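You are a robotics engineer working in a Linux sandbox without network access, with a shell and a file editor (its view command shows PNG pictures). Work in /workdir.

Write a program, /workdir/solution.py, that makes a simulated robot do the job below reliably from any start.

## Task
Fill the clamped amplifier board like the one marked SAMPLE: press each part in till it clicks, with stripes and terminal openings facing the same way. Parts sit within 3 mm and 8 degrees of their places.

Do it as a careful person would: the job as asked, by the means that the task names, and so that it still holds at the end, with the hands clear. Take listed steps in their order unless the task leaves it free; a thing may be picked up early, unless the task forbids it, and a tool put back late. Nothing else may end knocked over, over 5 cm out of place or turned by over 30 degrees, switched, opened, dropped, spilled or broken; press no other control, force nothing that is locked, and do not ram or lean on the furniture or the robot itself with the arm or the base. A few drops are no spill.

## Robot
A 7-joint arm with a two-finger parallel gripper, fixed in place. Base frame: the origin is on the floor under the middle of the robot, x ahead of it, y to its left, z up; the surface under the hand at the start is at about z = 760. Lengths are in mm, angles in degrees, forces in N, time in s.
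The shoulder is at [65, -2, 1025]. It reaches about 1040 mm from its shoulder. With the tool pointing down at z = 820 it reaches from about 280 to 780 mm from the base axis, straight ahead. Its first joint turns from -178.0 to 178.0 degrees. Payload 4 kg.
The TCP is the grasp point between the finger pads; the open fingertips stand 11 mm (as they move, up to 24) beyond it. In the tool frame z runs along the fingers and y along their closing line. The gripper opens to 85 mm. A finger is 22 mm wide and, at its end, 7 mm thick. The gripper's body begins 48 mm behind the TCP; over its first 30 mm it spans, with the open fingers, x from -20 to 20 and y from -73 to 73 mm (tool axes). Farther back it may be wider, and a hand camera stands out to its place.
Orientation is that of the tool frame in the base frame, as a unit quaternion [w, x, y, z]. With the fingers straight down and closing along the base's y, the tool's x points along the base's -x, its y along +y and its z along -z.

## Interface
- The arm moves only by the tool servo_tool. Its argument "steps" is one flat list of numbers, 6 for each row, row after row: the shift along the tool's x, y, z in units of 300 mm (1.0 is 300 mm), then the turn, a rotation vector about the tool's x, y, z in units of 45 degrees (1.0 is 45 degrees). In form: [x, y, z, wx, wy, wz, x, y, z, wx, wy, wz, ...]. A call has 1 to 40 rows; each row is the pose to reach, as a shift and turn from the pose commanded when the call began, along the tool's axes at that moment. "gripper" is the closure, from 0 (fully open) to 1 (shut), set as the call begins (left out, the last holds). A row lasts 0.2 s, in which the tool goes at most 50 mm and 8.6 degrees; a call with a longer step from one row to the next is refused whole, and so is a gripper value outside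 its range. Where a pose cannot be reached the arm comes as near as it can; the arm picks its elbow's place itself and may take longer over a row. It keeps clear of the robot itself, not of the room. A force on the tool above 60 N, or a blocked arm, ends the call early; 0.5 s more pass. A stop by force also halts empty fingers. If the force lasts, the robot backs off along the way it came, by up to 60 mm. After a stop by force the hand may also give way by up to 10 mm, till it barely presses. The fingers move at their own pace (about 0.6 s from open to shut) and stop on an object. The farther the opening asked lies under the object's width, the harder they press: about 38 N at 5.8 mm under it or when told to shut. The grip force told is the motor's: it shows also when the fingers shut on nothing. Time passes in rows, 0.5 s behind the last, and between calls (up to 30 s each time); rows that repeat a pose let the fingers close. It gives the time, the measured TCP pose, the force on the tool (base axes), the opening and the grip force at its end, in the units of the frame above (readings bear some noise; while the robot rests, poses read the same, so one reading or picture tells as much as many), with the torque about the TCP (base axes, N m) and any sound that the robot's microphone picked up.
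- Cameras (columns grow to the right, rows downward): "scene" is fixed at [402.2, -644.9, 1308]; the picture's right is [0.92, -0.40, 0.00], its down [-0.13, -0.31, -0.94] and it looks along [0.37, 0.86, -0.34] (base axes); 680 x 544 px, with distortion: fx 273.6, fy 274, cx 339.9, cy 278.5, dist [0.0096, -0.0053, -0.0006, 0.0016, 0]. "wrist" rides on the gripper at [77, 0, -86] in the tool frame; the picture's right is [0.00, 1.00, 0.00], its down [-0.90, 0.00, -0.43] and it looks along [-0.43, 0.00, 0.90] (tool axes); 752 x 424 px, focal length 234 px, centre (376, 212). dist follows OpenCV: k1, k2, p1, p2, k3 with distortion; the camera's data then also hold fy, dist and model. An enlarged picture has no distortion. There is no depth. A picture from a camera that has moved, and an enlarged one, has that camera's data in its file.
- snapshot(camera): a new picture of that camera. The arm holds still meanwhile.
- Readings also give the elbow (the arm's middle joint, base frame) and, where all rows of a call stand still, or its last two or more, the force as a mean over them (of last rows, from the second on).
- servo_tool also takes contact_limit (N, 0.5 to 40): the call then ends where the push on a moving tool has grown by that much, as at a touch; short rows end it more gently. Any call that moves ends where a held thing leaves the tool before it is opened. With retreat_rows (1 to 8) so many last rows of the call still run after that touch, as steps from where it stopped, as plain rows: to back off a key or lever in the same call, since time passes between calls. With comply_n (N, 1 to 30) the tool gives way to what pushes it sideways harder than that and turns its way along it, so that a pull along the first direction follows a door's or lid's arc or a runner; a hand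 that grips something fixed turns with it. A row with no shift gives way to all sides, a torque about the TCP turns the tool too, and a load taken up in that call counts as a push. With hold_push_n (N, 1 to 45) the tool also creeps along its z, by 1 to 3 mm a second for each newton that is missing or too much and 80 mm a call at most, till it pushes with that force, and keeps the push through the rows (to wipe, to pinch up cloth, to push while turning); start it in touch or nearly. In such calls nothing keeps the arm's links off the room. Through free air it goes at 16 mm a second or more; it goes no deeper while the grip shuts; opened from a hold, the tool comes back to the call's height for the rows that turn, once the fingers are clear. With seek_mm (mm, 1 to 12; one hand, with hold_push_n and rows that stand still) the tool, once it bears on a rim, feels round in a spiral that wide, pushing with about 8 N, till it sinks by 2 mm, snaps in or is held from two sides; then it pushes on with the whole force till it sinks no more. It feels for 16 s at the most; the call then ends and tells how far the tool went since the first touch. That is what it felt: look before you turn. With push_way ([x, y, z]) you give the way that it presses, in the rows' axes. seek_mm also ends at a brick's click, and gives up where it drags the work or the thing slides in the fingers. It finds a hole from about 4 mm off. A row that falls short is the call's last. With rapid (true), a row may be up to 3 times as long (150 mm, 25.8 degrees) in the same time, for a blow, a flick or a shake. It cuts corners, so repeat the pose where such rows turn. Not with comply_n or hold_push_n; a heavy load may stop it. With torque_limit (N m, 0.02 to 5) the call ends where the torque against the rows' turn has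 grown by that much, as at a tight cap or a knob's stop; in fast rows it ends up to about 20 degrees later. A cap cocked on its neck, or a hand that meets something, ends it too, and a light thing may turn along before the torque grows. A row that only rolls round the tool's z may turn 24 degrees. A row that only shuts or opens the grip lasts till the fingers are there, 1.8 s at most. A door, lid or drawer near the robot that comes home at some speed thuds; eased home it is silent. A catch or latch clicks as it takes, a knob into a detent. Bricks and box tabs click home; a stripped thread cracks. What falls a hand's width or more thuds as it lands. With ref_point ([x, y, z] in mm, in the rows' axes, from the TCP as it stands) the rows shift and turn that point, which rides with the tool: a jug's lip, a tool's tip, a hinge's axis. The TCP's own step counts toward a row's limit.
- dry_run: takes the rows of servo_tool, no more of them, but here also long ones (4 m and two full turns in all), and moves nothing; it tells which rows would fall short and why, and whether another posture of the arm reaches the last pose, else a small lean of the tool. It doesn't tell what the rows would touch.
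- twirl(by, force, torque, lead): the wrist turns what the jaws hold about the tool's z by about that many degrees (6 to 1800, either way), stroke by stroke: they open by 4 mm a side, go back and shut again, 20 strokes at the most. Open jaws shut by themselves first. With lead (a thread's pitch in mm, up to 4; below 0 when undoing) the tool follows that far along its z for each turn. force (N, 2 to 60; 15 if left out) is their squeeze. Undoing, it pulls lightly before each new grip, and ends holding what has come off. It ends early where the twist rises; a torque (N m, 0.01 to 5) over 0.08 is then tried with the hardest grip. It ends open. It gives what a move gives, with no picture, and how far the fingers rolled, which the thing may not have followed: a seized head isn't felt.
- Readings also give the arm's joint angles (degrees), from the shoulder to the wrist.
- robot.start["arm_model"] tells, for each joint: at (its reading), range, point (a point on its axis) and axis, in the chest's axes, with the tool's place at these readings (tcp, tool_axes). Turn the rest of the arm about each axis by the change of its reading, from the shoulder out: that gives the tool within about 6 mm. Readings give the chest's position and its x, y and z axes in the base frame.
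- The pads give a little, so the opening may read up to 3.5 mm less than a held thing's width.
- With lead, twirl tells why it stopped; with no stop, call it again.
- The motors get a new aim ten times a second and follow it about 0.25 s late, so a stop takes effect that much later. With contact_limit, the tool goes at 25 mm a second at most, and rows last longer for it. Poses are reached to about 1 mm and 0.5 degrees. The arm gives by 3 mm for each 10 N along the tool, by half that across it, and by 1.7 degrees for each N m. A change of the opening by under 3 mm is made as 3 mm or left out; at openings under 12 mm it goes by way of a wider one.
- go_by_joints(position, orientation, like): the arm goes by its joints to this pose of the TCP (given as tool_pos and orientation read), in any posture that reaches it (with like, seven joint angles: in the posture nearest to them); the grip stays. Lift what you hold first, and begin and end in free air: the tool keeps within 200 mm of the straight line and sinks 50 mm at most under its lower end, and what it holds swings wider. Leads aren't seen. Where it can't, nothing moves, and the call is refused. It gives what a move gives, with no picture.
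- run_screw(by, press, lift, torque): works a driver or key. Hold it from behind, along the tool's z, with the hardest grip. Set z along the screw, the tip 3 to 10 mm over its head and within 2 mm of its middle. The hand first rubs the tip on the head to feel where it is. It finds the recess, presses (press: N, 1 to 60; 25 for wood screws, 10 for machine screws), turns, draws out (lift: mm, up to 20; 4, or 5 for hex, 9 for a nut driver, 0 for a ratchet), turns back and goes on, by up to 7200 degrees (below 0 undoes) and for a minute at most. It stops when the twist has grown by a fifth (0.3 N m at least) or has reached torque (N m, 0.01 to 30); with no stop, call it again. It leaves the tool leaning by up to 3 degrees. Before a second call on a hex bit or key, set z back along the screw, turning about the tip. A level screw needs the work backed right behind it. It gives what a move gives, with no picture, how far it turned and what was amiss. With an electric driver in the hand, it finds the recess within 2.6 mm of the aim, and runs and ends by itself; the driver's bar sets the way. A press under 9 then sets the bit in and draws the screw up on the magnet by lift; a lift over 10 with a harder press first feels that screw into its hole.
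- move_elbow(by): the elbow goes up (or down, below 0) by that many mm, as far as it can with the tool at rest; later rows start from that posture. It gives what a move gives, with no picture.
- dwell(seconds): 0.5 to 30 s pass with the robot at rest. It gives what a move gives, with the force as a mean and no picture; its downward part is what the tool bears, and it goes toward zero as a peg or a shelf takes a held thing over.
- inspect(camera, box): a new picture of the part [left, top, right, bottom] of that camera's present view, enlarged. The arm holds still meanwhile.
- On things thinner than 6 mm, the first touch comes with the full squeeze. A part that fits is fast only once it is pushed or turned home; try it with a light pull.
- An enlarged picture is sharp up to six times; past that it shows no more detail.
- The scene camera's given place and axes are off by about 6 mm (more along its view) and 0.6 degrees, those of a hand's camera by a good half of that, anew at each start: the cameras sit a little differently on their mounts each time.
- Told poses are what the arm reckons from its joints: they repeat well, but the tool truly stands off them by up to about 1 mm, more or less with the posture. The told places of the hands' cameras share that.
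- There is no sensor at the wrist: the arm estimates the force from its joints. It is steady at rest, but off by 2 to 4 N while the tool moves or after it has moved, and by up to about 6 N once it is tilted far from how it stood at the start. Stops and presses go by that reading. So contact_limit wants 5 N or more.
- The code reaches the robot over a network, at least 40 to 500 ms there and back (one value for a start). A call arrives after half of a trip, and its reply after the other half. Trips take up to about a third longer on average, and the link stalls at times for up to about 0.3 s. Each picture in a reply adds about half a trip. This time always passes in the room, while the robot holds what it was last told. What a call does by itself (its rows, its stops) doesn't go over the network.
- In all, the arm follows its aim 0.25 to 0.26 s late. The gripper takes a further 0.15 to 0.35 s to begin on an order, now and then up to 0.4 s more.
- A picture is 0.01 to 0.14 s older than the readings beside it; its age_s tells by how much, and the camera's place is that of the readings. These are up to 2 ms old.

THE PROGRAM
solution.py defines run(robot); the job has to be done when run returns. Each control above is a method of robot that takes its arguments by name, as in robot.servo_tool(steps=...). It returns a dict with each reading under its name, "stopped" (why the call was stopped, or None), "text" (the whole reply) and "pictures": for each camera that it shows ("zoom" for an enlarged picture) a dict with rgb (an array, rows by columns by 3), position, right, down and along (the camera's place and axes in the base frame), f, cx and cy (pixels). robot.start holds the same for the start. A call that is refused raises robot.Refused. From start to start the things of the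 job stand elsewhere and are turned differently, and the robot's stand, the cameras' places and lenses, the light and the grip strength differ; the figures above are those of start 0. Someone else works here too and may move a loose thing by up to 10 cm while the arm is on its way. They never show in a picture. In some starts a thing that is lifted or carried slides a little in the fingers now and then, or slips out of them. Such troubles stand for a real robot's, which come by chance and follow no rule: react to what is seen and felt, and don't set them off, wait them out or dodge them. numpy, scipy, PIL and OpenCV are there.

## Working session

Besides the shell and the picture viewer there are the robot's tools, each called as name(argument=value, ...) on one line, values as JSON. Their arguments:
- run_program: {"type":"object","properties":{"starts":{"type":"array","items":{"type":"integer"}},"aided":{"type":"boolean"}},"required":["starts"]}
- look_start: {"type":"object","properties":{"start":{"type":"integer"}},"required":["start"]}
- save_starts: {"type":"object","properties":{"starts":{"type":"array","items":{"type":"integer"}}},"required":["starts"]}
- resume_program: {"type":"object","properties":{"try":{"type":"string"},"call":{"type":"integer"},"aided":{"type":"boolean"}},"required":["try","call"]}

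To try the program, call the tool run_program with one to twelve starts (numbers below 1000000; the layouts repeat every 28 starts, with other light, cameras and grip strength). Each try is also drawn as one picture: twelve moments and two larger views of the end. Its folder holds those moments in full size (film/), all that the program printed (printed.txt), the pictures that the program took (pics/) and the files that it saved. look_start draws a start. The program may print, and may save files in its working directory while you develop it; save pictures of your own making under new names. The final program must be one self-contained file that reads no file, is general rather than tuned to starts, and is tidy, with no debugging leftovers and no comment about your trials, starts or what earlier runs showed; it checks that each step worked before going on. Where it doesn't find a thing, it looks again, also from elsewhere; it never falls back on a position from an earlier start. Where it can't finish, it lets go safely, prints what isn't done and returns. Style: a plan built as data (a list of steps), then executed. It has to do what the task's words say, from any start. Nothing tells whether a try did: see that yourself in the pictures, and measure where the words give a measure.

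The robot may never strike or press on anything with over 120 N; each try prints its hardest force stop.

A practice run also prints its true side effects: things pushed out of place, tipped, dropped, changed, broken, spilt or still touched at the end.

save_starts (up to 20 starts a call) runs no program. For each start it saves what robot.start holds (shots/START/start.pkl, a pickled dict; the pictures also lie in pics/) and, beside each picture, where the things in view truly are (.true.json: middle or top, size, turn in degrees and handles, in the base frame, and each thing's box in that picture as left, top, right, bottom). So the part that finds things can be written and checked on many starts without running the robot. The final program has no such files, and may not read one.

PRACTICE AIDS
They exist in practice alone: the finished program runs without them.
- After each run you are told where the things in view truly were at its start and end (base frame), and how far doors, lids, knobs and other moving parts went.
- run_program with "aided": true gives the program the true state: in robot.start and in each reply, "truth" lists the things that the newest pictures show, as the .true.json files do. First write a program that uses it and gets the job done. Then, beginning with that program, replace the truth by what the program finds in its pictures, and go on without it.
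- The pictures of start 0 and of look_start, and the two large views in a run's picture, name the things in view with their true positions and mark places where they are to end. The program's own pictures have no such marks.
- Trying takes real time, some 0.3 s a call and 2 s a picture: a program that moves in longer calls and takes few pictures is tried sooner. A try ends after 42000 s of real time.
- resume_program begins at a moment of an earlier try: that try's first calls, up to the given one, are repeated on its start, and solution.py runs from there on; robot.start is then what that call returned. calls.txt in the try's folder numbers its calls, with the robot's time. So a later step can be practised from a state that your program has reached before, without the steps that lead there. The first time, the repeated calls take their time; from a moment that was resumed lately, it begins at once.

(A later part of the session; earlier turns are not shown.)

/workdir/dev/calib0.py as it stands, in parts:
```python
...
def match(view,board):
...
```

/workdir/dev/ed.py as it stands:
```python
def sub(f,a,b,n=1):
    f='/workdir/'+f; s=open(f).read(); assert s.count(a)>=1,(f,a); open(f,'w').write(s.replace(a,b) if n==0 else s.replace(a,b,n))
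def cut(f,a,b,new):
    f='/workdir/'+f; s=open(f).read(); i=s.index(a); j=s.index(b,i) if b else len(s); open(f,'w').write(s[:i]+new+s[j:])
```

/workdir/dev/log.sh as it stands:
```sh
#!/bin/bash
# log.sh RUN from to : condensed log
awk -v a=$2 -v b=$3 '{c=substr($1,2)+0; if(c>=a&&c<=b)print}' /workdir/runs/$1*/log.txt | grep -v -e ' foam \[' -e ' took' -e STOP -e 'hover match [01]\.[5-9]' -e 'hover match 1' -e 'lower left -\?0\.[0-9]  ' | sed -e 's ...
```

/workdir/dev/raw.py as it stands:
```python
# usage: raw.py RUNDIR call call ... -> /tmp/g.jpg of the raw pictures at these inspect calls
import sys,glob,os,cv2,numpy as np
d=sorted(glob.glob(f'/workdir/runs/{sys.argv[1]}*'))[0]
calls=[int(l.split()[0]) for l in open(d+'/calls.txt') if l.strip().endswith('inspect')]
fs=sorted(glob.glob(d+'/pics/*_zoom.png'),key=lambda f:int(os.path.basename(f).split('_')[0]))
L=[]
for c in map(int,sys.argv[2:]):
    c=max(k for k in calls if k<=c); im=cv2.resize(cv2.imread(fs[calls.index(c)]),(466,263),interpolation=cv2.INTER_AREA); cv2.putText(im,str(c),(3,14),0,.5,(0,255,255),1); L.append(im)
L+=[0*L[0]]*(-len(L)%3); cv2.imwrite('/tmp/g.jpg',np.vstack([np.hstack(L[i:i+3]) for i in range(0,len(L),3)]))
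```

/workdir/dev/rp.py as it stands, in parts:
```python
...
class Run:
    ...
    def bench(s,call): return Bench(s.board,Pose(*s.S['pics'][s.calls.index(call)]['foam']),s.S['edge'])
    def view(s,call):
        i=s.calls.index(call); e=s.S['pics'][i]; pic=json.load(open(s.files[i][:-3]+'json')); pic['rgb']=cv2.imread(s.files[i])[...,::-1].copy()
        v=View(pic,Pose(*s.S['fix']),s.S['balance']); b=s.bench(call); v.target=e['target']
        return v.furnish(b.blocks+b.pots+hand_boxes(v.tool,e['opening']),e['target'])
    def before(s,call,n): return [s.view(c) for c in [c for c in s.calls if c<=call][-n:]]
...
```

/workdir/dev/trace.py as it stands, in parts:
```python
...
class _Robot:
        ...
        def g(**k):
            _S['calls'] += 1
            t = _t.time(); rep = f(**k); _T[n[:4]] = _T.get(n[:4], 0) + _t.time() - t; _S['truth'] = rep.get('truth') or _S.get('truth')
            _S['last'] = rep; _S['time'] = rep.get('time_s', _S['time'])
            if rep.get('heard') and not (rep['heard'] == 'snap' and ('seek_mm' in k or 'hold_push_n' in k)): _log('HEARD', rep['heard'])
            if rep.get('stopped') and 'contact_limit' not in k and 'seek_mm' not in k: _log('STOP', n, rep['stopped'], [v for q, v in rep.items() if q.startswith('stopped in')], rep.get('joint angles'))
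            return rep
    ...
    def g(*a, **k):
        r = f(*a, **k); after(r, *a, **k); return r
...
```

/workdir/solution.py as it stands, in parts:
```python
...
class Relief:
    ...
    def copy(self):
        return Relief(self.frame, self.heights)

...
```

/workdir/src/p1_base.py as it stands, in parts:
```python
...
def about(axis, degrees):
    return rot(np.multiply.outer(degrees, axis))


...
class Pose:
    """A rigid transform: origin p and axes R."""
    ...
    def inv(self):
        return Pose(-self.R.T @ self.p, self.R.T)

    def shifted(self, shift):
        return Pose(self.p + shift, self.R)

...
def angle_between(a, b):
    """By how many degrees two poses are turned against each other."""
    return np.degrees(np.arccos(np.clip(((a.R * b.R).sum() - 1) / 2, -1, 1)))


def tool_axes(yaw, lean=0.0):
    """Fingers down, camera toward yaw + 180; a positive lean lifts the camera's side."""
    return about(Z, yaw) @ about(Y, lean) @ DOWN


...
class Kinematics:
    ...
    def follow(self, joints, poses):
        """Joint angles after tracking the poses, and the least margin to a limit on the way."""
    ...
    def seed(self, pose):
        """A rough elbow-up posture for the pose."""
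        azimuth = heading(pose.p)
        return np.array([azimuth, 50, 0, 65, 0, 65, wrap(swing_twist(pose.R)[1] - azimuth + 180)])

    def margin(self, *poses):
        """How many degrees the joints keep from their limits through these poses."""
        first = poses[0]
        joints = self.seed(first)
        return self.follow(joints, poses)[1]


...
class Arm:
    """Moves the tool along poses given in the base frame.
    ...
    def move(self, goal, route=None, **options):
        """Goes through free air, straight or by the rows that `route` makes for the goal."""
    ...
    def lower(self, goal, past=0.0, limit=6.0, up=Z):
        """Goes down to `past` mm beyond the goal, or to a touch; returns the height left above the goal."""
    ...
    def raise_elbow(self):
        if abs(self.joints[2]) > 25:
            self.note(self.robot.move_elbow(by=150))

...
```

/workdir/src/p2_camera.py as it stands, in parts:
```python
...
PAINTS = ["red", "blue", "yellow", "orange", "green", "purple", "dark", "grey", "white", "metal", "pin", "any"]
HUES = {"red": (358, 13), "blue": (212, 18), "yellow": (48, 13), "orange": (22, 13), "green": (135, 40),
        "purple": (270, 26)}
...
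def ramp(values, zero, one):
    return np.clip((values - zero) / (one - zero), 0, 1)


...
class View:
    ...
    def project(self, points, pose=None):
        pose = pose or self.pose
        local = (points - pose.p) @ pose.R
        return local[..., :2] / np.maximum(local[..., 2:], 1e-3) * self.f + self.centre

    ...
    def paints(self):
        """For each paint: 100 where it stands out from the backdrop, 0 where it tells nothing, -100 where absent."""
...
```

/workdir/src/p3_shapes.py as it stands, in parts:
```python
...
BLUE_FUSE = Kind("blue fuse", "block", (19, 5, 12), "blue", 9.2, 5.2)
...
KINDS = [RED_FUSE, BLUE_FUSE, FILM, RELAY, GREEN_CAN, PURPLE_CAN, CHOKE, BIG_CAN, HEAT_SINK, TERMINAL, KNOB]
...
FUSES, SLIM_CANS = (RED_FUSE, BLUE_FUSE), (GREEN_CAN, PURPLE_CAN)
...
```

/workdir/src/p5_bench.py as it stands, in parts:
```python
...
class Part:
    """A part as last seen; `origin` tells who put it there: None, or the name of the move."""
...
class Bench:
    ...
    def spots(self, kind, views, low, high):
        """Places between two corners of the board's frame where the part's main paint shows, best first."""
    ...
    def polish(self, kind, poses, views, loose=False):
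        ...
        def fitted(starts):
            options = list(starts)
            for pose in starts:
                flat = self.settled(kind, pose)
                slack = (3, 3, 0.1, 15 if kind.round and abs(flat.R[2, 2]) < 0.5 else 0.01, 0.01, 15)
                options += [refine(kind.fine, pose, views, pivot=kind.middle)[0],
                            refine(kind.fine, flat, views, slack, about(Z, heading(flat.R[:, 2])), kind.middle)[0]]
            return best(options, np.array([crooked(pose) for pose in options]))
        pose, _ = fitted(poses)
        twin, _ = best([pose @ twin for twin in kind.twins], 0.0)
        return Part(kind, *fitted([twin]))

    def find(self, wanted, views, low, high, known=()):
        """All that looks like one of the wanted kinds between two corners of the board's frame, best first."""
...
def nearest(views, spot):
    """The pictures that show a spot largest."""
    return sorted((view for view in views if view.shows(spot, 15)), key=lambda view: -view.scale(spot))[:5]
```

```bash
cd /workdir && for s in 19 20 1; do echo "## $s"; grep -A2 'PLAN stand' runs/026_start$s/log.txt | grep -e PLAN -e hover | sed -e 's/.*PLAN stand/ /' -e 's/ w .*//' -e 's/.* J / J /' | paste - - | head -16; done
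```

```text
## 19
  relay lean 55	 J [  58.   79.   53.   50.   -5.   93. -116.]
  film capacitor lean 64	 J [ 102.   66.   46.  108.   54.   29. -143.]
  terminal block lean 55	 J [107.  75.  72. 108. -33.  21. -56.]
  green capacitor lean 60	 J [ 106.   67.   55.  109.   36.   20. -124.]
  relay lean 60	 J [ 108.   71.   60.  108.   15.   19. -105.]
  film capacitor lean 55	 J [ 100.   62.   54.  109.   28.   20. -112.]
  purple capacitor lean 64	 J [ 108.   72.   57.  108.   32.   21. -123.]
  green capacitor lean 64	 J [ 108.   72.   58.  108.   30.   21. -122.]
  choke lean 45	 J [ 14.  71. -25.  45. -12.  95. 128.]
  terminal block lean 64	 J [ 108.   72.   57.  108.   32.   21. -124.]
  blue fuse lean 60	 J [ 105.   67.   54.  108.   36.   22. -124.]
  red fuse lean 60	 J [ 106.   68.   56.  110.   30.   19. -119.]
  choke lean 0	 J [ 51.  52.  16.  66. -14.  63. -33.]
## 20
  relay lean 64	 J [-88.  81. -64. 104.  -4.  16.  99.]
  purple capacitor lean 50	 J [ 14.  65.  44.  80.  17.  38. -97.]
  terminal block lean 64	 J [-74.  87. -64.  57.   1.  56.  98.]
  purple capacitor lean 50	 J [-62.  68. -48.  85.  -1.  63. 115.]
  choke lean 64	 J [-85.  75. -56. 103. -31.  20. 123.]
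  choke lean 60	 J [-76.  71. -44.  84. -14.  61. 122.]
  film capacitor lean 64	 J [-74.  80. -64. 101.  -6.  17.  99.]
  large capacitor lean 45	 J [-48.  72. -48.  58.   2.  74. 105.]
  heat sink lean 64	 J [-87.  81. -64. 103.  -6.  16. 100.]
  terminal block lean 64	 J [-67.  77. -44.  63. -17.  73. 118.]
  green capacitor lean 60	 J [-71.  76. -61.  97.  -8.  18.  96.]
  green capacitor lean 64	 J [-90.  86. -70. 103.  22.  18.  76.]
  green capacitor lean 15	 J [-16.  59.  -0.  53. -12.  78. -50.]
  red fuse lean 64	 J [-84.  74. -55. 102. -33.  22. 124.]
  blue fuse lean 64	 J [-88.  80. -62. 103.  -9.  18. 103.]
  film capacitor lean 15	 J [-28.  61.  -6.  48.  -8.  78. -62.]
## 1
  relay lean 64	 J [-38.  82. -64.  91.  -5.  17.  95.]
  terminal block lean 60	 J [-33.  73. -55.  94. -25.  18. 108.]
  choke lean 60	 J [-37.  80. -66.  92.  13.  18.  76.]
  green capacitor lean 45	 J [  1.  78. -40.  38.  11. 107. 137.]
  film capacitor lean 60	 J [-37.  80. -66.  93.  16.  17.  73.]
  terminal block lean 64	 J [-51.  86. -68.  89.  11.  46.  96.]
  film capacitor lean 60	 J [-34.  75. -59.  92. -14.  18.  98.]
  choke lean 60	 J [-37.  81. -68.  92.  19.  19.  71.]
  large capacitor lean 50	 J [-27.  64. -51.  95. -12.  14.  84.]
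  purple capacitor lean 64	 J [-30.  75. -51.  84. -27.  36. 115.]
  relay lean 64	 J [-36.  79. -61.  93. -15.  17. 104.]
  large capacitor lean 64	 J [-37.  82. -65.  91.   0.  17.  90.]
  green capacitor lean 64	 J [-36.  85. -68.  83.   8.  33.  88.]
  red fuse lean 64	 J [-37.  82. -64.  92.  -3.  18.  94.]
  purple capacitor lean 60	 J [ 80.  73.  60.  93.   9.  21. -94.]
```

```bash
cd /workdir && cat > dev/e3.py <<'E'

def run(robot):
    np.set_printoptions(suppress=True, linewidth=200, precision=1)
    arm = Arm(robot); kin = arm.kinematics
    for r, off, lean in ((680, 0, 26), (680, 10, 26), (680, 10, 45), (680, 0, 45), (600, 5, 35), (600, 20, 60), (740, 3, 45), (680, -4, 60)):
        az = 45; p = about(Z, az) @ [r, 0, 930]
        arm.raise_elbow()
        arm.move(Pose(p, tool_axes(az)))
        j0 = arm.joints.copy()
        goal = Pose(p - 40 * Z, tool_axes(az + off, -lean))
        try:
            arm.move(goal); e1 = arm.pose.p - goal.p; a1 = angle_between(arm.pose, goal); j1 = arm.joints.copy()
            arm.lower(goal.shifted([3, -3, -12])); e2 = arm.pose.p - goal.p - [3, -3, -12]
            print(r, off, lean, 'tool z', goal.R[:, 2], 'm', round(kin.margin(goal)), kin.follow(kin.seed(goal), [goal])[0].round(), 'J', j1.round(), 'err', e1, round(a1, 1), e2, arm.touched)
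        except Trouble as t: print(r, off, lean, t, arm.joints.round())
E
cat src/p1_base.py dev/e3.py > solution.py
```

```text
(no output)
```

run_program(starts=[19], aided=true)

```text
start 19: the program ran to its end; ended at 96 s after 30 calls; force stops 0; side effects: none; picture: runs/027_start19/film.png
truly, at the start (base frame, mm): red plug fuse middle [513.0, 173.0, 763.0], turned -106.0 degrees; blue plug fuse middle [379.0, 253.0, 763.0], turned 164.0 degrees; yellow film capacitor middle [607.0, 230.0, 765.0], turned -140.0 degrees; yellow film capacitor middle [666.0, 267.0, 765.0], turned 21.0 degrees; grey terminal block middle [596.0, 383.0, 766.0], turned -35.0 degrees; grey terminal block middle [318.0, 350.0, 766.0], turned 103.0 degrees; orange relay middle [279.0, 402.0, 768.0], turned -33.0 degrees; orange relay middle [563.0, 162.0, 768.0], turned 179.0 degrees; copper choke middle [502.0, 420.0, 780.0], turned -45.0 degrees; copper choke middle [562.0, 415.0, 769.0], turned 174.0 degrees; slim green capacitor middle [440.0, 534.0, 766.0], turned 160.0 degrees; slim green capacitor middle [660.0, 320.0, 766.0], turned 126.0 degrees; slim purple capacitor middle [407.0, 393.0, 781.0], turned 146.0 degrees; slim purple capacitor middle [646.0, 282.0, 767.0], turned 121.0 degrees; heat sink middle [634.0, 179.0, 771.0], turned -157.0 degrees; large black capacitor middle [581.0, 340.0, 788.0], turned 140.0 degrees
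truly, at the end (base frame, mm): red plug fuse middle [513.0, 173.0, 763.0], turned -106.0 degrees; yellow film capacitor middle [607.0, 230.0, 765.0], turned -140.0 degrees; yellow film capacitor middle [666.0, 267.0, 765.0], turned 21.0 degrees; grey terminal block middle [596.0, 383.0, 766.0], turned -35.0 degrees; grey terminal block middle [318.0, 350.0, 766.0], turned 103.0 degrees; orange relay middle [279.0, 402.0, 768.0], turned -33.0 degrees; orange relay middle [563.0, 162.0, 768.0], turned 179.0 degrees; copper choke middle [502.0, 420.0, 780.0], turned -45.0 degrees; copper choke middle [562.0, 415.0, 769.0], turned 174.0 degrees; slim green capacitor middle [440.0, 534.0, 766.0], turned 160.0 degrees; slim green capacitor middle [660.0, 320.0, 766.0], turned 126.0 degrees; slim purple capacitor middle [646.0, 282.0, 767.0], turned 121.0 degrees; heat sink middle [634.0, 179.0, 771.0], turned -157.0 degrees; large black capacitor middle [581.0, 340.0, 788.0], turned 140.0 degrees; large black capacitor middle [538.0, 385.0, 789.0], turned -45.0 degrees; ribbed silver knob middle [441.0, 202.0, 767.0], turned -65.0 degrees
680 0 26 tool z [ 0.3  0.3 -0.9] m -31 [  51.   37.    2.   90.    2.   27. -186.] J [  84.   49.   61.   92.  -65.   47. -136.] err [-0.1  0.3  0.2] 0.3 [ 0.2 -0.  -0.2] False
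680 10 26 tool z [ 0.3  0.4 -0.9] m -15 [  45.   37.   -4.   90.   -3.   27. -170.] J [  59.   38.   19.   91.  -32.   30. -147.] err [-0.1  0.5 -0.2] 0.2 [ 0.2 -0.  -0.2] False
680 10 45 tool z [ 0.4  0.6 -0.7] m -16 [  35.   37.  -15.  110.   -5.  -10. -164.] J [ 17.  44. -44. 109. 123.  21.  79.] err [-0.3 -0.5 -0.1] 0.1 [ 0.5 -0.3  0.3] False
680 0 45 tool z [ 0.5  0.5 -0.7] m -33 [  56.   35.    8.  111.    1.  -10. -188.] J [ 44.  36.  -9. 110. 140.  14.  38.] err [ 0.4 -0.2  0. ] 0.3 [-0.5 -0.  -0.4] False
600 5 35 tool z [ 0.4  0.4 -0.8] m -23 [  48.   28.   -1.  116.   -1.    1. -178.] J [ 52.  28.   4. 116. 116.  -3.  64.] err [0.7 0.1 0.2] 0.3 [ 0.6  0.  -0.2] False
600 20 60 tool z [ 0.4  0.8 -0.5] m -47 [   2.   51.  -48.  132.    4.  -41. -139.] J [ 63.  43.  38. 134.  43. -67. 151.] err [ 0.5 -0.2  0. ] 0.2 [-0.1  0.5 -0.1] False
740 3 45 tool z [ 0.5  0.5 -0.7] m -25 [  49.   40.    1.   98.   -0.   -4. -180.] J [ 70.  44.  34.  99.  73. -19.  94.] err [0.3 0.4 0.1] 0.2 [-0.3 -0.3 -0.1] False
680 -4 60 tool z [ 0.7  0.6 -0.5] m -45 [ 70.  42.  23. 121.  -4. -39. 164.] J [ 28.  48. -38. 120. 148.  53.  39.] err [-0.3 -0.4  0.2] 0.2 [-0.3  0.4 -0.2] False
```

```bash
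cd /workdir; for s in 1 24 27; do echo "#### $s"; dev/log.sh 026_start$s 0 9999 | grep -e 'blue fuse' -e 'found' | cut -c1-120 | awk 'NR<=9'; done; dev/log.sh 026_start27 330 470
```

```text
#### 1
[163] found 18 missing ['purple cap'] low []
[1046] blue fuse at [-188.1 -74.7 -6.6] t90 s0.73 m0.4 0 E [-1. 0.2 0.2] y0 t90
[1046] TROUBLE there is no room to take the blue fuse J [19. 49. -35. 78. 30. 62. 76.]
[1061] blue fuse at [-188.1 -74.5 -6.6] t90 s0.74 m0.0 0 E [-1. 0.2 0.2] y0 t90
[1061] TROUBLE there is no room to take the blue fuse J [21. 44. -29. 87. 24. 56. 48.]
[1096] found 3 missing [] low []
[1200] blue fuse at [-190.1 -72.8 -6.6] t90 s0.72 m0.1 0 E [-1.1 0.3 0.2] y0 t90
[1200] TROUBLE there is no room to take the blue fuse J [42. 37. -11. 95. 9. 49. -40.]
[1215] blue fuse at [-190.3 -72.7 -6.6] t90 s0.72 m0.1 0 E [-1.2 0.4 0.2] y0 t90
#### 24
[81] blue fuse at [-331.8 127.3 -11.5] t90 s0.64 m6.8 37
[89] found 19 missing [] low []
[203] found 18 missing [] low []
[938] blue fuse at [-331. 128.2 -8. ] t73 s0.63 m3.6 17
[938] TROUBLE there is no room to take the blue fuse J [58. 53. -8. 59. 22. 74. 64.]
[957] blue fuse at [-330.8 126.7 -11.6] t90 s0.66 m3.8 178
[957] TROUBLE there is no room to take the blue fuse J [55. 47. -5. 74. 4. 60. 44.]
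[1032] blue fuse at [-330.9 131.2 -11.5] t90 s0.63 m3.9 180
[1032] TROUBLE there is no room to take the blue fuse J [60. 52. -4. 60. 18. 73. 66.]
#### 27
[72] blue fuse at [-330.8 131.9 -11.4] t90 s0.65 m7.3 175
[128] found 19 missing [] low []
[411] found 14 missing [] low []
[940] blue fuse at [-325.1 140.9 -8.8] t74 s0.62 m3.4 18
[940] TROUBLE there is no room to take the blue fuse J [46. 66. -14. 29. 13. 86. 22.]
[957] blue fuse at [-326.6 135.9 -11.6] t90 s0.61 m2.9 18
[957] TROUBLE there is no room to take the blue fuse J [45. 66. -18. 29. 16. 86. 21.]
[1083] blue fuse at [-328.2 138.8 -10.7] t77 s0.59 m0.9 13
[1083] TROUBLE there is no room to take the blue fuse J [42. 65. -17. 34. 16. 67. 72.]
[332] choke at [15.8 0.3 8.8] t90 s0.76 m5.7 31 E [0.5 0.5 1.1] y0 t90
[332] PLAN stand choke lean 64 w 18.0 m0.45
[339] ih [-0.2 0. -0.1] turn 0.0 E [1.9 -0.4 -1.1] y1 t0
[341] L -1.0
[347] choke at [0.6 18.8 8.9] t0 s1.17 m1.2 0 E [-1. -0.5 0.2] y1 t0
[347] PLAN insert choke lean 0 w 18.0 m0.87
[354] ih [-0.2 0. -0.2] turn 0.0 E [0.7 -0.9 -0.1] y1 t0
[356] L 2.4 touch
[357] seek [-0.2, 0.3, -1.7] snap sank
[358] INS choke 4 off [-1.1 0.3 0.8]
[360] == J1
[366] term at [-131.8 -143. -8.1] t90 s0.68 m1.0 1 E [0.3 -0.1 0.2] y1 t90
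[366] PLAN lay term lean 0 w 20.0 m0.89
[372] TROUBLE stopped in row 7: the held thing left the tool; the commanded pose is now the measured one J [44. 46. 26. 86. -
[381] NOT FOUND term at [-131.7 -142.9 -8.1] t90 s1.00 
[411] found 14 missing [] low []
[411] == J1
[417] term at [-101.4 -112.7 -8. ] t90 s0.77 m0.7 0 E [-0.7 0.4 0.3] y-1 t90
[417] PLAN lay term lean 0 w 20.0 m0.90
[425] L -1.1 touch
[435] term at [24.2 0.1 5.9] t90 s0.73 m0.3 0 E [-1. 0.6 1.2] y0 t90
[435] PLAN stand term lean 64 w 20.0 m0.22
[442] ih [0.1 -0. 0. ] turn 0.0 E [1.9 1.2 -0.4] y-0 t0
[451] term at [48.4 -23.5 7.4] t0 s0.90 m1.1 0 E [-0.7 -0. 0.7] y-1 t0
[451] PLAN insert term lean 0 w 12.0 m0.79
[458] ih [0.1 0. 0.1] turn 0.0 E [0.5 -1.1 -0.9] y1 t0
[460] L 2.7 touch
[461] seek [-0.4, -0.1, -1.1] snap sank
[462] INS term 5 off [-0.9 -0.4 1.7]
[464] == C1
[470] large cap at [198.4 71.5 -1.8] t90 s0.85 m0.8 2
[470] PLAN lay large cap lean 15 w 25.0 m0.39
```

```bash
cd /workdir && python dev/raw.py 026_start27 72 70 940 && cp /tmp/g.jpg /tmp/g1.jpg && python dev/raw.py 026_start1 1046 1044 1040 && python -c "
import cv2,numpy as np
cv2.imwrite('/tmp/g.jpg',np.vstack([cv2.imread('/tmp/g1.jpg'),cv2.imread('/tmp/g.jpg')]))"
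```

```text
(no output)
```

View /tmp/g.jpg

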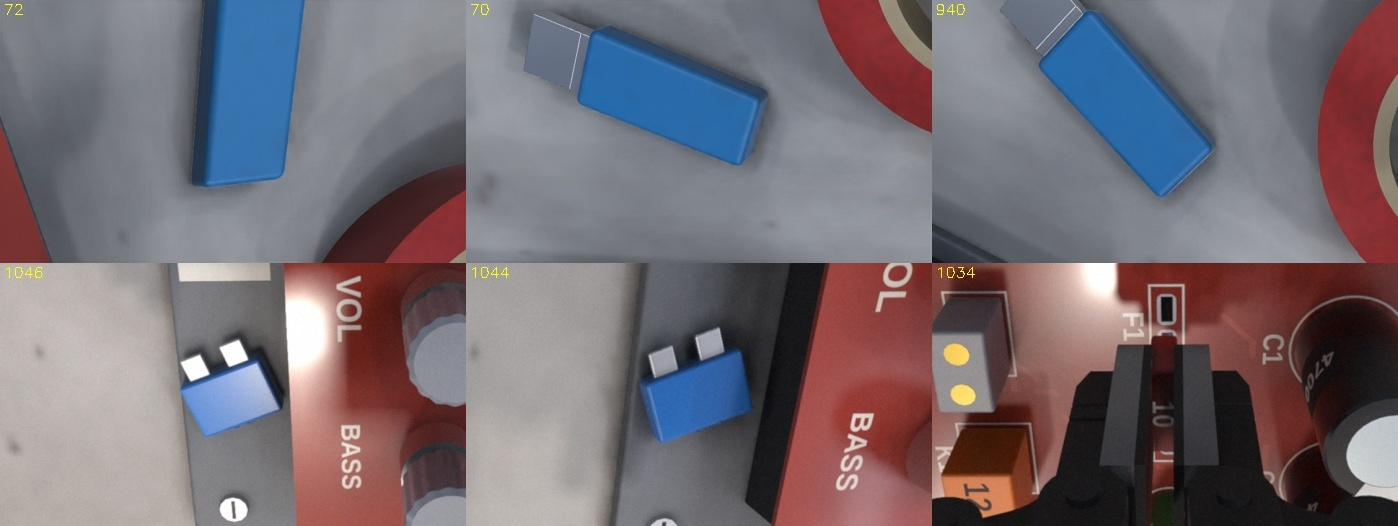

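```bash
cd /workdir && cat src/p2_camera.py src/p4_fit.py
```

```text
# ---------------------------------------------------------------- pictures

MOUNT = Pose([76.8, 0, -85.9], about(Y, -25.5) @ about(Z, 90))
WIDTH, HEIGHT, FOCAL = 752, 424, 234.0
PAINTS = ["red", "blue", "yellow", "orange", "green", "purple", "dark", "grey", "white", "metal", "pin", "any"]
HUES = {"red": (358, 13), "blue": (212, 18), "yellow": (48, 13), "orange": (22, 13), "green": (135, 40),
        "purple": (270, 26)}


def sample(image, uv, border=0.0):
    """Bilinear image values at picture coordinates of any shape."""
    flat = np.nan_to_num(uv.reshape(-1, 2) - 0.5, nan=-9).clip(-9, 9999).astype(np.float32)
    count = len(flat)
    grid = np.zeros((count // 1000 + 1, 1000, 2), np.float32)
    grid.reshape(-1, 2)[:count] = flat
    values = cv2.remap(image, grid, None, cv2.INTER_LINEAR, borderValue=(border,) * 4)
    return values.reshape(-1, *image.shape[2:])[:count].reshape(uv.shape[:-1] + image.shape[2:])


def blur(image, sigma):
    return cv2.GaussianBlur(image, (0, 0), sigma)


def disc(radius):
    span = np.arange(-int(radius), int(radius) + 1)
    return (np.hypot(*np.meshgrid(span, span)) <= radius + 0.3).astype(np.uint8)


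def morph(mask, operation, radius):
    return cv2.morphologyEx(mask.astype(np.uint8), operation, disc(radius)) > 0


def ramp(values, zero, one):
    return np.clip((values - zero) / (one - zero), 0, 1)


def pink(rgb):
    r, g, b = np.moveaxis(rgb + 1.0, -1, 0)
    return (r > 1.12 * g) & (b > g + 0.15 * (r - g)) & (b < 1.05 * r) & (g > 0.55 * r) & (r > 60)


def crimson(rgb):
    r, g, b = np.moveaxis(rgb + 1.0, -1, 0)
    return (r > 1.4 * g) & (r > 1.35 * b) & (r > 45) & ~pink(rgb)


class View:
    """A picture with its camera's place, and the maps that are made from it."""

    def __init__(self, picture, correction=Pose(), balance=1.0):
        axes = np.array([picture["right"], picture["down"], picture["along"]]).T
        told = Pose(picture["position"], rot(rotvec(axes)))
        self.pose, self.tool = told @ correction, told @ MOUNT.inv()
        self.f, self.centre = picture["f"], np.array([picture["cx"], picture["cy"]])
        self.raw = picture["rgb"]
        self.gain = np.float32(balance * 185 / max(np.percentile((self.raw[::4, ::4] * balance).max(-1), 75), 30))
        self.size = np.array(self.raw.shape[1::-1])

    @property
    def rgb(self):
        return self.raw * self.gain

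    def project(self, points, pose=None):
        pose = pose or self.pose
        local = (points - pose.p) @ pose.R
        return local[..., :2] / np.maximum(local[..., 2:], 1e-3) * self.f + self.centre

    def rays(self, uv):
        flat = (uv - self.centre) / self.f
        return np.concatenate([flat, np.ones_like(flat[..., :1])], -1) @ self.pose.R.T

    def ground(self, uv, z):
        """Where the rays through these pixels meet the level z."""
        rays = self.rays(uv)
        return self.pose.p + rays * ((z - self.pose.p[2]) / np.minimum(rays[..., 2:], -1e-3))

    def inside(self, uv, rim=2):
        return ((uv > rim) & (uv < self.size - rim)).all(-1)

    def scale(self, point):
        """Pixels per mm at that point."""
        return self.f / max((point - self.pose.p) @ self.pose.R[:, 2], 1.0)

    def furnish(self, blocks, target):
        """Notes for each pixel which known block it shows, how far that is off, and its paint."""
        self.zoom = self.scale(target)
        rays = self.rays(np.indices(self.size // 2).T * 2.0 + 1)
        depth, owner = np.full(rays.shape[:2], 3000, np.float32), np.zeros(rays.shape[:2], np.uint8)
        for number, block in enumerate(blocks, 1):
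            uv = self.project(block.corners()) / 2
            (left, top), (right, bottom) = np.clip([uv.min(0), uv.max(0) + 2], 0, self.size // 2).astype(int)
            window = np.s_[top:bottom, left:right]
            reach = block.hit(self.pose.p, rays[window])
            owner[window][reach < depth[window]] = number
            depth[window] = np.minimum(depth[window], reach)
        self.depth, self.owner = (image.repeat(2, 0).repeat(2, 1) for image in (depth, owner))
        self.backdrops = ["dark"] + [block.paint for block in blocks]
        return self

    def backdrop(self, *names):
        """Where known blocks with one of these paints show, unless parts hide them."""
        return np.isin(self.backdrops, names)[self.owner]

    def hidden(self, points):
        """Whether known blocks stand between the camera and the points."""
        u, v = np.moveaxis(np.clip(self.project(points), 0, self.size - 1).astype(int), -1, 0)
        return self.depth[v, u] < (points - self.pose.p) @ self.pose.R[:, 2] - 2.5

    def shows(self, points, rim=2):
        return self.inside(self.project(points), rim) & ~self.hidden(points)

    @cached_property
    def tone(self):
        return blur(np.log(self.rgb + 12), max(0.7, 0.13 * self.zoom))

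    def slopes(self):
        """The strength of the picture's edges against its grain, and twice their normals' angle."""
        smooth = blur(self.tone, max(0.7, 0.13 * self.zoom))
        across, down = cv2.Sobel(smooth, -1, 1, 0), cv2.Sobel(smooth, -1, 0, 1)
        xx, xy, yy = (across * across).sum(-1), (across * down).sum(-1), (down * down).sum(-1)
        size = np.sqrt(xx + yy)
        return size / (np.median(size[::3, ::3]) + 0.03 / max(1, 0.2 * self.zoom)), np.arctan2(2 * xy, xx - yy)

    @cached_property
    def edges(self):
        """Edge directions as double-angle vectors, spread widely and narrowly."""
        size, double = self.slopes()
        pixels = np.indices(self.size).T + 0.5
        step = np.stack([np.cos(double / 2), np.sin(double / 2)], -1)
        ridge = (size > sample(size, pixels + step)) & (size >= sample(size, pixels - step))
        strength = ridge * ramp(size, 1.1, 3.5) * ~self.backdrop("hand")
        lines = (strength[..., None] * np.stack([np.cos(double), np.sin(double)], -1)).astype(np.float32)
        maps = []
        for sigma in (1.3 * self.zoom, max(1.0, 0.4 * self.zoom)):
            spread = blur(lines, sigma) * np.float32(2.5 * sigma)
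            maps.append(spread / np.maximum(np.linalg.norm(spread, axis=-1, keepdims=True), 1))
        return np.array(maps, np.float16)

    @cached_property
    def bluish(self):
        """How much bluer than the table round about a pixel is, from 0 to 1."""
        smooth = blur(self.rgb + 12, 0.9 * self.zoom)
        blue = np.log(smooth[..., 2] / smooth[..., 0])
        table = (np.abs(blue) < 0.16) & (smooth[..., 1] > 95) & self.backdrop("table")
        coded = np.clip(128 + 600 * np.where(table, blue, 0.02), 0, 255).astype(np.uint8)
        around = (cv2.medianBlur(coded, min(int(48 * self.zoom) | 1, 251)) - 128.0) / 600
        return ramp(blue - around, 0.01, 0.05).astype(np.float16)

    @cached_property
    def bare(self):
        """Where the bare foam shows, or the bare table: a wide, plain stretch that reaches the furniture."""
        smooth = blur(self.rgb, 1.5)
        walls = morph(self.slopes()[0] > 1.9, cv2.MORPH_CLOSE, 2)
        count, labels = cv2.connectedComponents((~walls).astype(np.uint8), connectivity=4)
        table = self.backdrop("table") & ~walls
        gap = cv2.distanceTransform(self.backdrop("table", "hand").astype(np.uint8), cv2.DIST_L2, 3)
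        area, border = (np.bincount(labels[mask], None, count) / self.zoom ** 2
                        for mask in (table, table & (gap < 12 * self.zoom)))
        wide = (area > 600) & ((border > 150) | (area == area.max()))
        neutral = (smooth.max(-1) < 1.2 * smooth.min(-1)) & (smooth[..., 1] > 65)
        bare = (wide[labels] & ~walls & neutral & (self.bluish < 0.9)) | (pink(smooth) & self.backdrop("foam"))
        return ~morph(morph(~bare, cv2.MORPH_OPEN, min(2.2 * self.zoom, 9)), cv2.MORPH_ERODE, 2)

    @cached_property
    def paints(self):
        """For each paint: 100 where it stands out from the backdrop, 0 where it tells nothing, -100 where absent."""
        hue, saturation, value = cv2.split(cv2.cvtColor(blur(self.rgb, 0.8), cv2.COLOR_RGB2HSV))
        foamless = ~pink(self.rgb)
        vivid = ramp(saturation, 0.24, 0.4) * ramp(value, 15, 35)
        match = {name: vivid * ramp(np.abs(wrap(hue - middle)), 1.4 * width, 0.8 * width)
                 for name, (middle, width) in HUES.items()}
        neutral = ramp(saturation, 0.36, 0.2) * foamless
        match["dark"] = ramp(value, 125, 85) * ramp(saturation * value, 45, 25)
        match["metal"] = neutral * ramp(value, 35, 65)
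        match["grey"] = match["metal"] * np.maximum(self.bluish, self.backdrop("foam", "red"))
        match["white"] = match["pin"] = neutral * ramp(value, 70, 130)
        match["any"] = 1 - vivid * ramp(value, 60, 100) * foamless
        maps = []
        for name in PAINTS:
            news = np.where(self.backdrop(name), 0.15, 1.0)
            if name not in HUES:
                news = np.where(self.backdrop("dark"), np.minimum(news, 0.5), news)
                news = np.where(self.bare, 0.5 if name == "grey" else -0.3, news)
            news = {"any": 0.3 + 0.4 * news, "pin": 0}.get(name, news)
            maps.append((100 * (match[name] * (1 + news) - 1)).astype(np.int8))
        return np.stack(maps, -1)

    def patches(self, paint, size):
        """How much of a paint shows within about `size` mm of each pixel, from 0 to 1."""
        return blur(self.paints[..., PAINTS.index(paint)].clip(0) * np.float32(0.01), size * self.zoom)


# ---------------------------------------------------------------- fitting shapes to pictures


def edge_sight(edges, facing):
    """Which edge samples show, and which lie on the outline; facing gives cosines with the way to the camera."""
    first, second = facing(edges[:, 6:9]), facing(edges[:, 9:12])
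    outline = first * second < 0
    shown = np.where(edges[:, 12] == OUTLINE, outline, np.maximum(first, second) > 0.12 * ~outline)
    return shown & (facing(edges[:, 14:17]) > edges[:, 17]), outline


def edge_offsets(view, edges, pose, reach):
    """Finds the picture's edges near a shape's own: points, picture normals, offsets in mm and weights."""
    way = unit(pose.inv() @ view.pose.p - edges[:, :3])
    shown, outline = edge_sight(edges, lambda columns: (way * columns).sum(1))
    points = pose @ edges[:, :3]
    uv = view.project(points)
    along = view.project(points + edges[:, 3:6] @ pose.R.T) - uv
    scale = view.scale(pose.p)
    shown &= view.inside(uv, reach * scale + 3) & ~view.hidden(points) & (np.hypot(*along.T) > 0.25 * scale)
    points, uv, along = points[shown], uv[shown], unit(along[shown])
    normal = along[:, ::-1] * [1, -1]
    step = max(0.5, reach * scale / 10)
    offsets = np.arange(-12, 13) * step
    spots = uv[:, None] + offsets[:, None] * normal[:, None]
    profile = sum(sample(view.tone, spots + side * along[:, None]) for side in (-0.3 * scale, 0, 0.3 * scale)) / 3
    gap = max(1, int(round(1.0 / step)))
    slope = np.zeros(profile.shape[:2])
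    slope[:, gap:-gap] = np.linalg.norm(profile[:, 2 * gap:] - profile[:, :-2 * gap], axis=-1)
    peak = (slope > np.roll(slope, 1, 1)) & (slope >= np.roll(slope, -1, 1))
    peak[:, :gap + 1] = peak[:, -gap - 1:] = False
    worth = peak * slope / (slope + 0.15) * np.exp(-(offsets / scale / reach) ** 2)
    best = worth.argmax(1).clip(1, len(offsets) - 2)
    before, here, after = (slope[np.arange(len(best)), best + k] for k in (-1, 0, 1))
    found = offsets[best] + step * (0.5 * (before - after) / np.minimum(before - 2 * here + after, -1e-6)).clip(-1, 1)
    weight = edges[shown, 13] * np.where(outline[shown], 1.0, 0.6)
    return points, normal, found / scale, weight, (worth.max(1) > 0) * here ** 2 / (here ** 2 + 0.07 ** 2)


def refine(shape, pose, views, slack=(3, 3, 3, 15, 15, 15), axes=np.eye(3), pivot=Z * 0, reaches=(1.5, 1, 0.7, 0.5, 0.5)):
    """Pulls a shape onto the edges in the pictures; slack is the doubt in its shifts and turns along the axes.

    Returns the pose and the share of its edges that were found.
    """
    start, stiffness, share = pose, np.kron(np.eye(2), axes.T) / np.array(slack, float)[:, None], 0.0
    for reach in reaches:
        centre = pose @ pivot
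        rows = [stiffness]
        sides = [stiffness @ np.r_[start @ pivot - centre, rotvec(start.R @ pose.R.T)]]
        found = total = 1e-6
        for view in views:
            points, normal, offset, weight, strength = edge_offsets(view, shape.edges, pose, reach)
            base = view.project(points)
            slopes = np.stack([((view.project(points + 0.1 * axis) - base) * normal).sum(1) for axis in np.eye(3)], 1)
            slopes /= 0.1 * view.scale(pose.p)
            trust = strength / (1 + (offset / (0.4 * reach)) ** 2)
            root = np.sqrt(weight * trust / 4) / (0.4 * reach)
            rows.append(root[:, None] * np.hstack([slopes, np.radians(np.cross(points - centre, slopes))]))
            sides.append(root * offset)
            found += (weight * strength * np.exp(-(offset / 0.6) ** 2)).sum()
            total += weight.sum()
        step = np.linalg.lstsq(np.vstack(rows), np.concatenate(sides), rcond=None)[0]
        pose, share = Pose(centre, pose.R).nudged(step) @ Pose(-pivot), found / total * (total > 1)
    return pose, share


def align(views, part):
    """Shifts each camera by the little that makes its picture agree with the others about the part."""
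    for view in views:
        sight = rot(shortest_turn(Z, view.pose.p - part.centre))
        pose = refine(part.kind.fine, part.pose, [view], (0.7, 0.7, 0.01, 0.01, 0.01, 0.01), sight)[0]
        view.pose = view.pose.shifted(part.pose.p - pose.p)


def rate(shape, R, p, views, narrow=False):
    """How well a shape explains the pictures in each of many poses.

    Returns the evidence, for comparing these poses, and the match, which is near 1 for a true find.
    """
    skin, edges = shape.skin, shape.edges
    R, paint = R.astype(np.float32), skin[:, 7].astype(int)
    sums = np.zeros((6, len(R)))
    for view in views:
        axes = view.pose.R.T.astype(np.float32) @ R
        origin = ((p - view.pose.p) @ view.pose.R).astype(np.float32)
        way = -unit(((origin + axes @ skin[:, :3].mean(0))[:, None] @ axes)[:, 0])

        def pixels(pose, point):
            x, y, z = ((axes[:, k] @ point.T + origin[:, k, None])[pose] for k in range(3))
            x, y = x / z, y / z
            u, v = (x * view.f + view.centre[0]).astype(int), (y * view.f + view.centre[1]).astype(int)
            within = (u >= 0) & (u < view.size[0]) & (v >= 0) & (v < view.size[1])
            index = (v * view.size[0] + u) * within
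            return x, y, index, within & (view.depth.ravel()[index] > z - 2.5)

        facing = way @ skin[:, 3:6].T
        which = np.nonzero(facing > 0.15)
        _, _, index, shown = pixels(which, skin[:, :3])
        weight = facing[which] * skin[which[1], 6]
        value = 0.01 * view.paints.reshape(-1, len(PAINTS))[index, paint[which[1]]]
        sums[:3] += [np.bincount(which[0], weight * term, len(R)) for term in (shown * value, shown, 1)]

        which = np.nonzero(edge_sight(edges, lambda columns: way @ columns.T)[0])
        x, y, index, shown = pixels(which, edges[:, :3])
        along_x, along_y, along_z = ((axes[:, k] @ edges[:, 3:6].T)[which] for k in range(3))
        du, dv = along_x - x * along_z, along_y - y * along_z
        length = np.hypot(du, dv) + 1e-6
        cos, sin = view.edges[int(narrow)].reshape(-1, 2)[index].T
        value = np.maximum(((dv * dv - du * du) * cos - 2 * du * dv * sin) / length ** 2, -0.2)
        weight = edges[which[1], 13] * np.minimum(length, 1)
        sums[3:] += [np.bincount(which[0], weight * term, len(R)) for term in (shown * value, shown, 1)]
    painted, seen_area, area, lined, seen_length, length = sums + 1e-6
    evidence = (painted * 0.15 + lined - 0.25 * seen_length) / len(views)
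    return evidence, 0.4 * painted / (0.75 * seen_area + 0.25 * area) + 0.8 * lined / (0.75 * seen_length + 0.25 * length)


def judge(kind, poses, views):
    """Evidence and match for each of a few poses of a part."""
    return rate(kind.fine, np.array([pose.R for pose in poses]), np.array([pose.p for pose in poses]), views, True)


def fit_in_hand(kind, hold, view):
    """How a part sits between the fingers, given how it was taken: it may have slid up or down, or swivelled.

    One picture does not tell how far off the part is, so that is left as it was.
    """
    taken = view.tool @ hold
    side, centre = view.tool.R[:, 1], taken @ kind.middle
    sight = unit(view.pose.p - centre)
    axes = np.column_stack([unit(np.cross(side, sight)), side, unit(sight - side * (sight @ side))])
    slide, turn = np.reshape(np.meshgrid(np.arange(-9, 9.1, 1.5), range(-30, 31, 6)), (2, -1))
    R = about(side, turn) @ taken.R
    p = centre + np.outer(slide, Z) - R @ kind.middle
    best = rate(kind.fine, R, p, [view])[0].argmax()
    (kept, share), (slid, other) = (
        refine(kind.fine, pose, [view], (0.5, 0.1, 0.01, 0.01, swivel, 0.01), axes, kind.middle)
        for pose, swivel in ((taken, 0.2), (Pose(p[best], R[best]), 2.0)))
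    return view.tool.inv() @ (slid if other > share + 0.15 else kept)
```

```bash
cd /workdir && cat > /tmp/a.py <<'E'
exec(open('/workdir/dev/rp.py').read())
np.set_printoptions(suppress=True, linewidth=200, precision=1)
def spread(part, view):
    inside = np.zeros(view.size[::-1], np.uint8)
    cv2.fillConvexPoly(inside, cv2.convexHull(view.project(part.pose @ part.kind.body).astype(np.int32)), 1)
    labels = cv2.connectedComponents((view.paints[..., PAINTS.index(part.kind.paint)] > 50).astype(np.uint8))[1]
    return (np.isin(labels, labels[inside > 0]) & (labels > 0)).sum() / max(inside.sum(), 1)
for start, true in ((24,(516,435,766)),(27,(538,167,763))):
    r=Run(26,start); cs=[c for c in r.calls if c<=70]
    sv=[c for c in cs if r.S['pics'][r.calls.index(c)]['target'][2]<766][:15]
    views=[r.view(c) for c in sv]; b=r.bench(sv[-1]); print(start, sv[0], sv[-1], 'true', b.foam.inv()@true)
    for p in b.find([BLUE_FUSE],views,(-50,b.edge),(540,190)): print(b.foam.inv()@p.centre, round(p.score,2), np.round([spread(p,v) for v in nearest(views,p.centre)],1))
    print([ (b.foam.inv()@s)[:2].round() for s in b.spots(BLUE_FUSE,views,(-50,b.edge),(540,190))])
E
timeout 500 python /tmp/a.py
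```

```text
24 35 63 true [-146.    82.1   -8.4]
[-331.5  125.3   -5. ] 0.61 [1.3 1.8]
[-144.4   82.    -9.2] 0.6 [1.  0.9 0.9 0.8 0.8]
[array([-141.,   78.]), array([ 52., 188.]), array([ 54., 200.]), array([ 38., 182.]), array([ 44., 188.]), array([ 62., 200.]), array([-319.,  129.]), array([ 64., 190.]), array([-192.,  200.]), array([ 72., 200.]), array([ 54., 174.])]
27 30 58 true [   6.8 -138.6  -11.3]
[-332.8  127.2   -6.3] 0.56 [1.9 1.9 1.9 1.6 1.6]
[   6.9 -142.   -11.5] 0.54 [0.1 0.9 1.  0.9 1. ]
[ 43.6 186.8  -4.5] 0.31 [6.1 3.6 4.2 3.4]
[array([   1., -148.]), array([  11., -142.]), array([   5., -138.]), array([ 46., 189.]), array([ 40., 193.]), array([-320.,  131.]), array([ 28., 202.]), array([ 36., 201.]), array([ 48., 201.]), array([ 52., 201.]), array([ 36., 175.]), array([ 42., 175.]), array([ 18., 202.]), array([  4., 190.])]
```

```bash
cd /workdir && python - <<'E'
exec(open('dev/ed.py').read())
sub('src/p4_fit.py','''def fit_in_hand(''','''def oversize(kind, pose, views):
    """From 0 to 1: how sure it is that the coloured patch at this pose is too large for such parts."""
    if kind.paint not in HUES:
        return 0.0
    ratios = []
    for view in views:
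        inside = np.zeros(view.size[::-1], np.uint8)
        cv2.fillConvexPoly(inside, cv2.convexHull(view.project(pose @ kind.body).astype(np.int32)), 1)
        labels = cv2.connectedComponents((view.paints[..., PAINTS.index(kind.paint)] > 50).astype(np.uint8))[1]
        ratios.append((np.isin(labels, labels[inside > 0]) & (labels > 0)).sum() / (inside.sum() + 1))
    return ramp(np.median(ratios) / (1 if kind in FUSES else 2), 1.2, 1.7)


def fit_in_hand(''')
sub('src/p5_bench.py','''        return Part(kind, *fitted([twin]))
''','''        pose, score = fitted([twin])
        return Part(kind, pose, score - 0.25 * oversize(kind, pose, views))
''')
E
cat > /tmp/a.py <<'E'
exec(open('/workdir/dev/rp.py').read())
import re
K={k.name:k for k in KINDS}
def spread(kind,pose, view):
    inside = np.zeros(view.size[::-1], np.uint8)
    cv2.fillConvexPoly(inside, cv2.convexHull(view.project(pose @ kind.body).astype(np.int32)), 1)
    labels = cv2.connectedComponents((view.paints[..., PAINTS.index(kind.paint)] > 50).astype(np.uint8))[1]
    return (np.isin(labels, labels[inside > 0]) & (labels > 0)).sum() / max(inside.sum(), 1)
out={}
for start in (1,7,10,19,20,24,27):
    r=Run(26,start)
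    for line in open(r.dir+'/log.txt'):
        m=re.match(r'\[(\d+) .*study (.*) at \[',line)
        if m and int(m[1]) in r.S['states'] and m[2] in K and K[m[2]].paint in HUES:
            c=int(m[1]); t=r.S['states'][c]['parts'][-1]
            if t[0]!=m[2]: continue
            out.setdefault(m[2],[]).append((round(float(np.median([spread(K[t[0]],Pose(*t[1]),v) for v in r.before(c,2)])),1),start,c))
for k,v in out.items(): print(k,len(v),sorted(v)[::-1][:12])
E
timeout 550 python /tmp/a.py
```

```text
relay 36 [(1.0, 27, 675), (1.0, 24, 260), (1.0, 20, 119), (1.0, 19, 109), (1.0, 10, 975), (1.0, 10, 259), (1.0, 10, 244), (1.0, 7, 181), (1.0, 7, 111), (1.0, 1, 763), (1.0, 1, 238), (0.9, 27, 761)]
choke 40 [(0.5, 27, 332), (0.5, 27, 314), (0.5, 27, 254), (0.5, 27, 238), (0.5, 24, 812), (0.5, 24, 796), (0.5, 24, 311), (0.5, 20, 322), (0.5, 20, 288), (0.5, 20, 272), (0.5, 19, 586), (0.5, 19, 571)]
green capacitor 52 [(0.9, 20, 595), (0.8, 27, 1203), (0.8, 27, 1141), (0.8, 20, 631), (0.8, 20, 612), (0.8, 10, 1010), (0.8, 10, 398), (0.7, 24, 745), (0.6, 20, 669), (0.5, 27, 641), (0.5, 27, 554), (0.5, 24, 762)]
film capacitor 45 [(1.0, 27, 783), (1.0, 24, 487), (1.0, 24, 209), (1.0, 24, 114), (1.0, 19, 144), (1.0, 10, 495), (1.0, 1, 532), (1.0, 1, 436), (0.9, 27, 987), (0.9, 27, 981), (0.9, 27, 964), (0.9, 27, 813)]
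purple capacitor 46 [(1.1, 27, 1237), (0.9, 19, 467), (0.9, 7, 610), (0.9, 7, 602), (0.8, 27, 1271), (0.8, 27, 1255), (0.8, 19, 451), (0.8, 1, 706), (0.7, 10, 738), (0.6, 24, 604), (0.6, 24, 345), (0.6, 10, 714)]
red fuse 28 [(1.0, 27, 901), (1.0, 24, 899), (1.0, 24, 884), (1.0, 20, 857), (1.0, 19, 737), (1.0, 19, 722), (1.0, 10, 1061), (1.0, 7, 1158), (1.0, 7, 1143), (1.0, 7, 1118), (1.0, 1, 996), (1.0, 1, 981)]
blue fuse 32 [(2.3, 27, 1390), (2.3, 27, 1100), (2.3, 27, 957), (2.3, 24, 1091), (2.3, 24, 1074), (2.3, 24, 1049), (2.3, 24, 1032), (2.3, 24, 957), (2.3, 24, 938), (2.2, 27, 1371), (2.2, 27, 1083), (2.2, 27, 940)]
```

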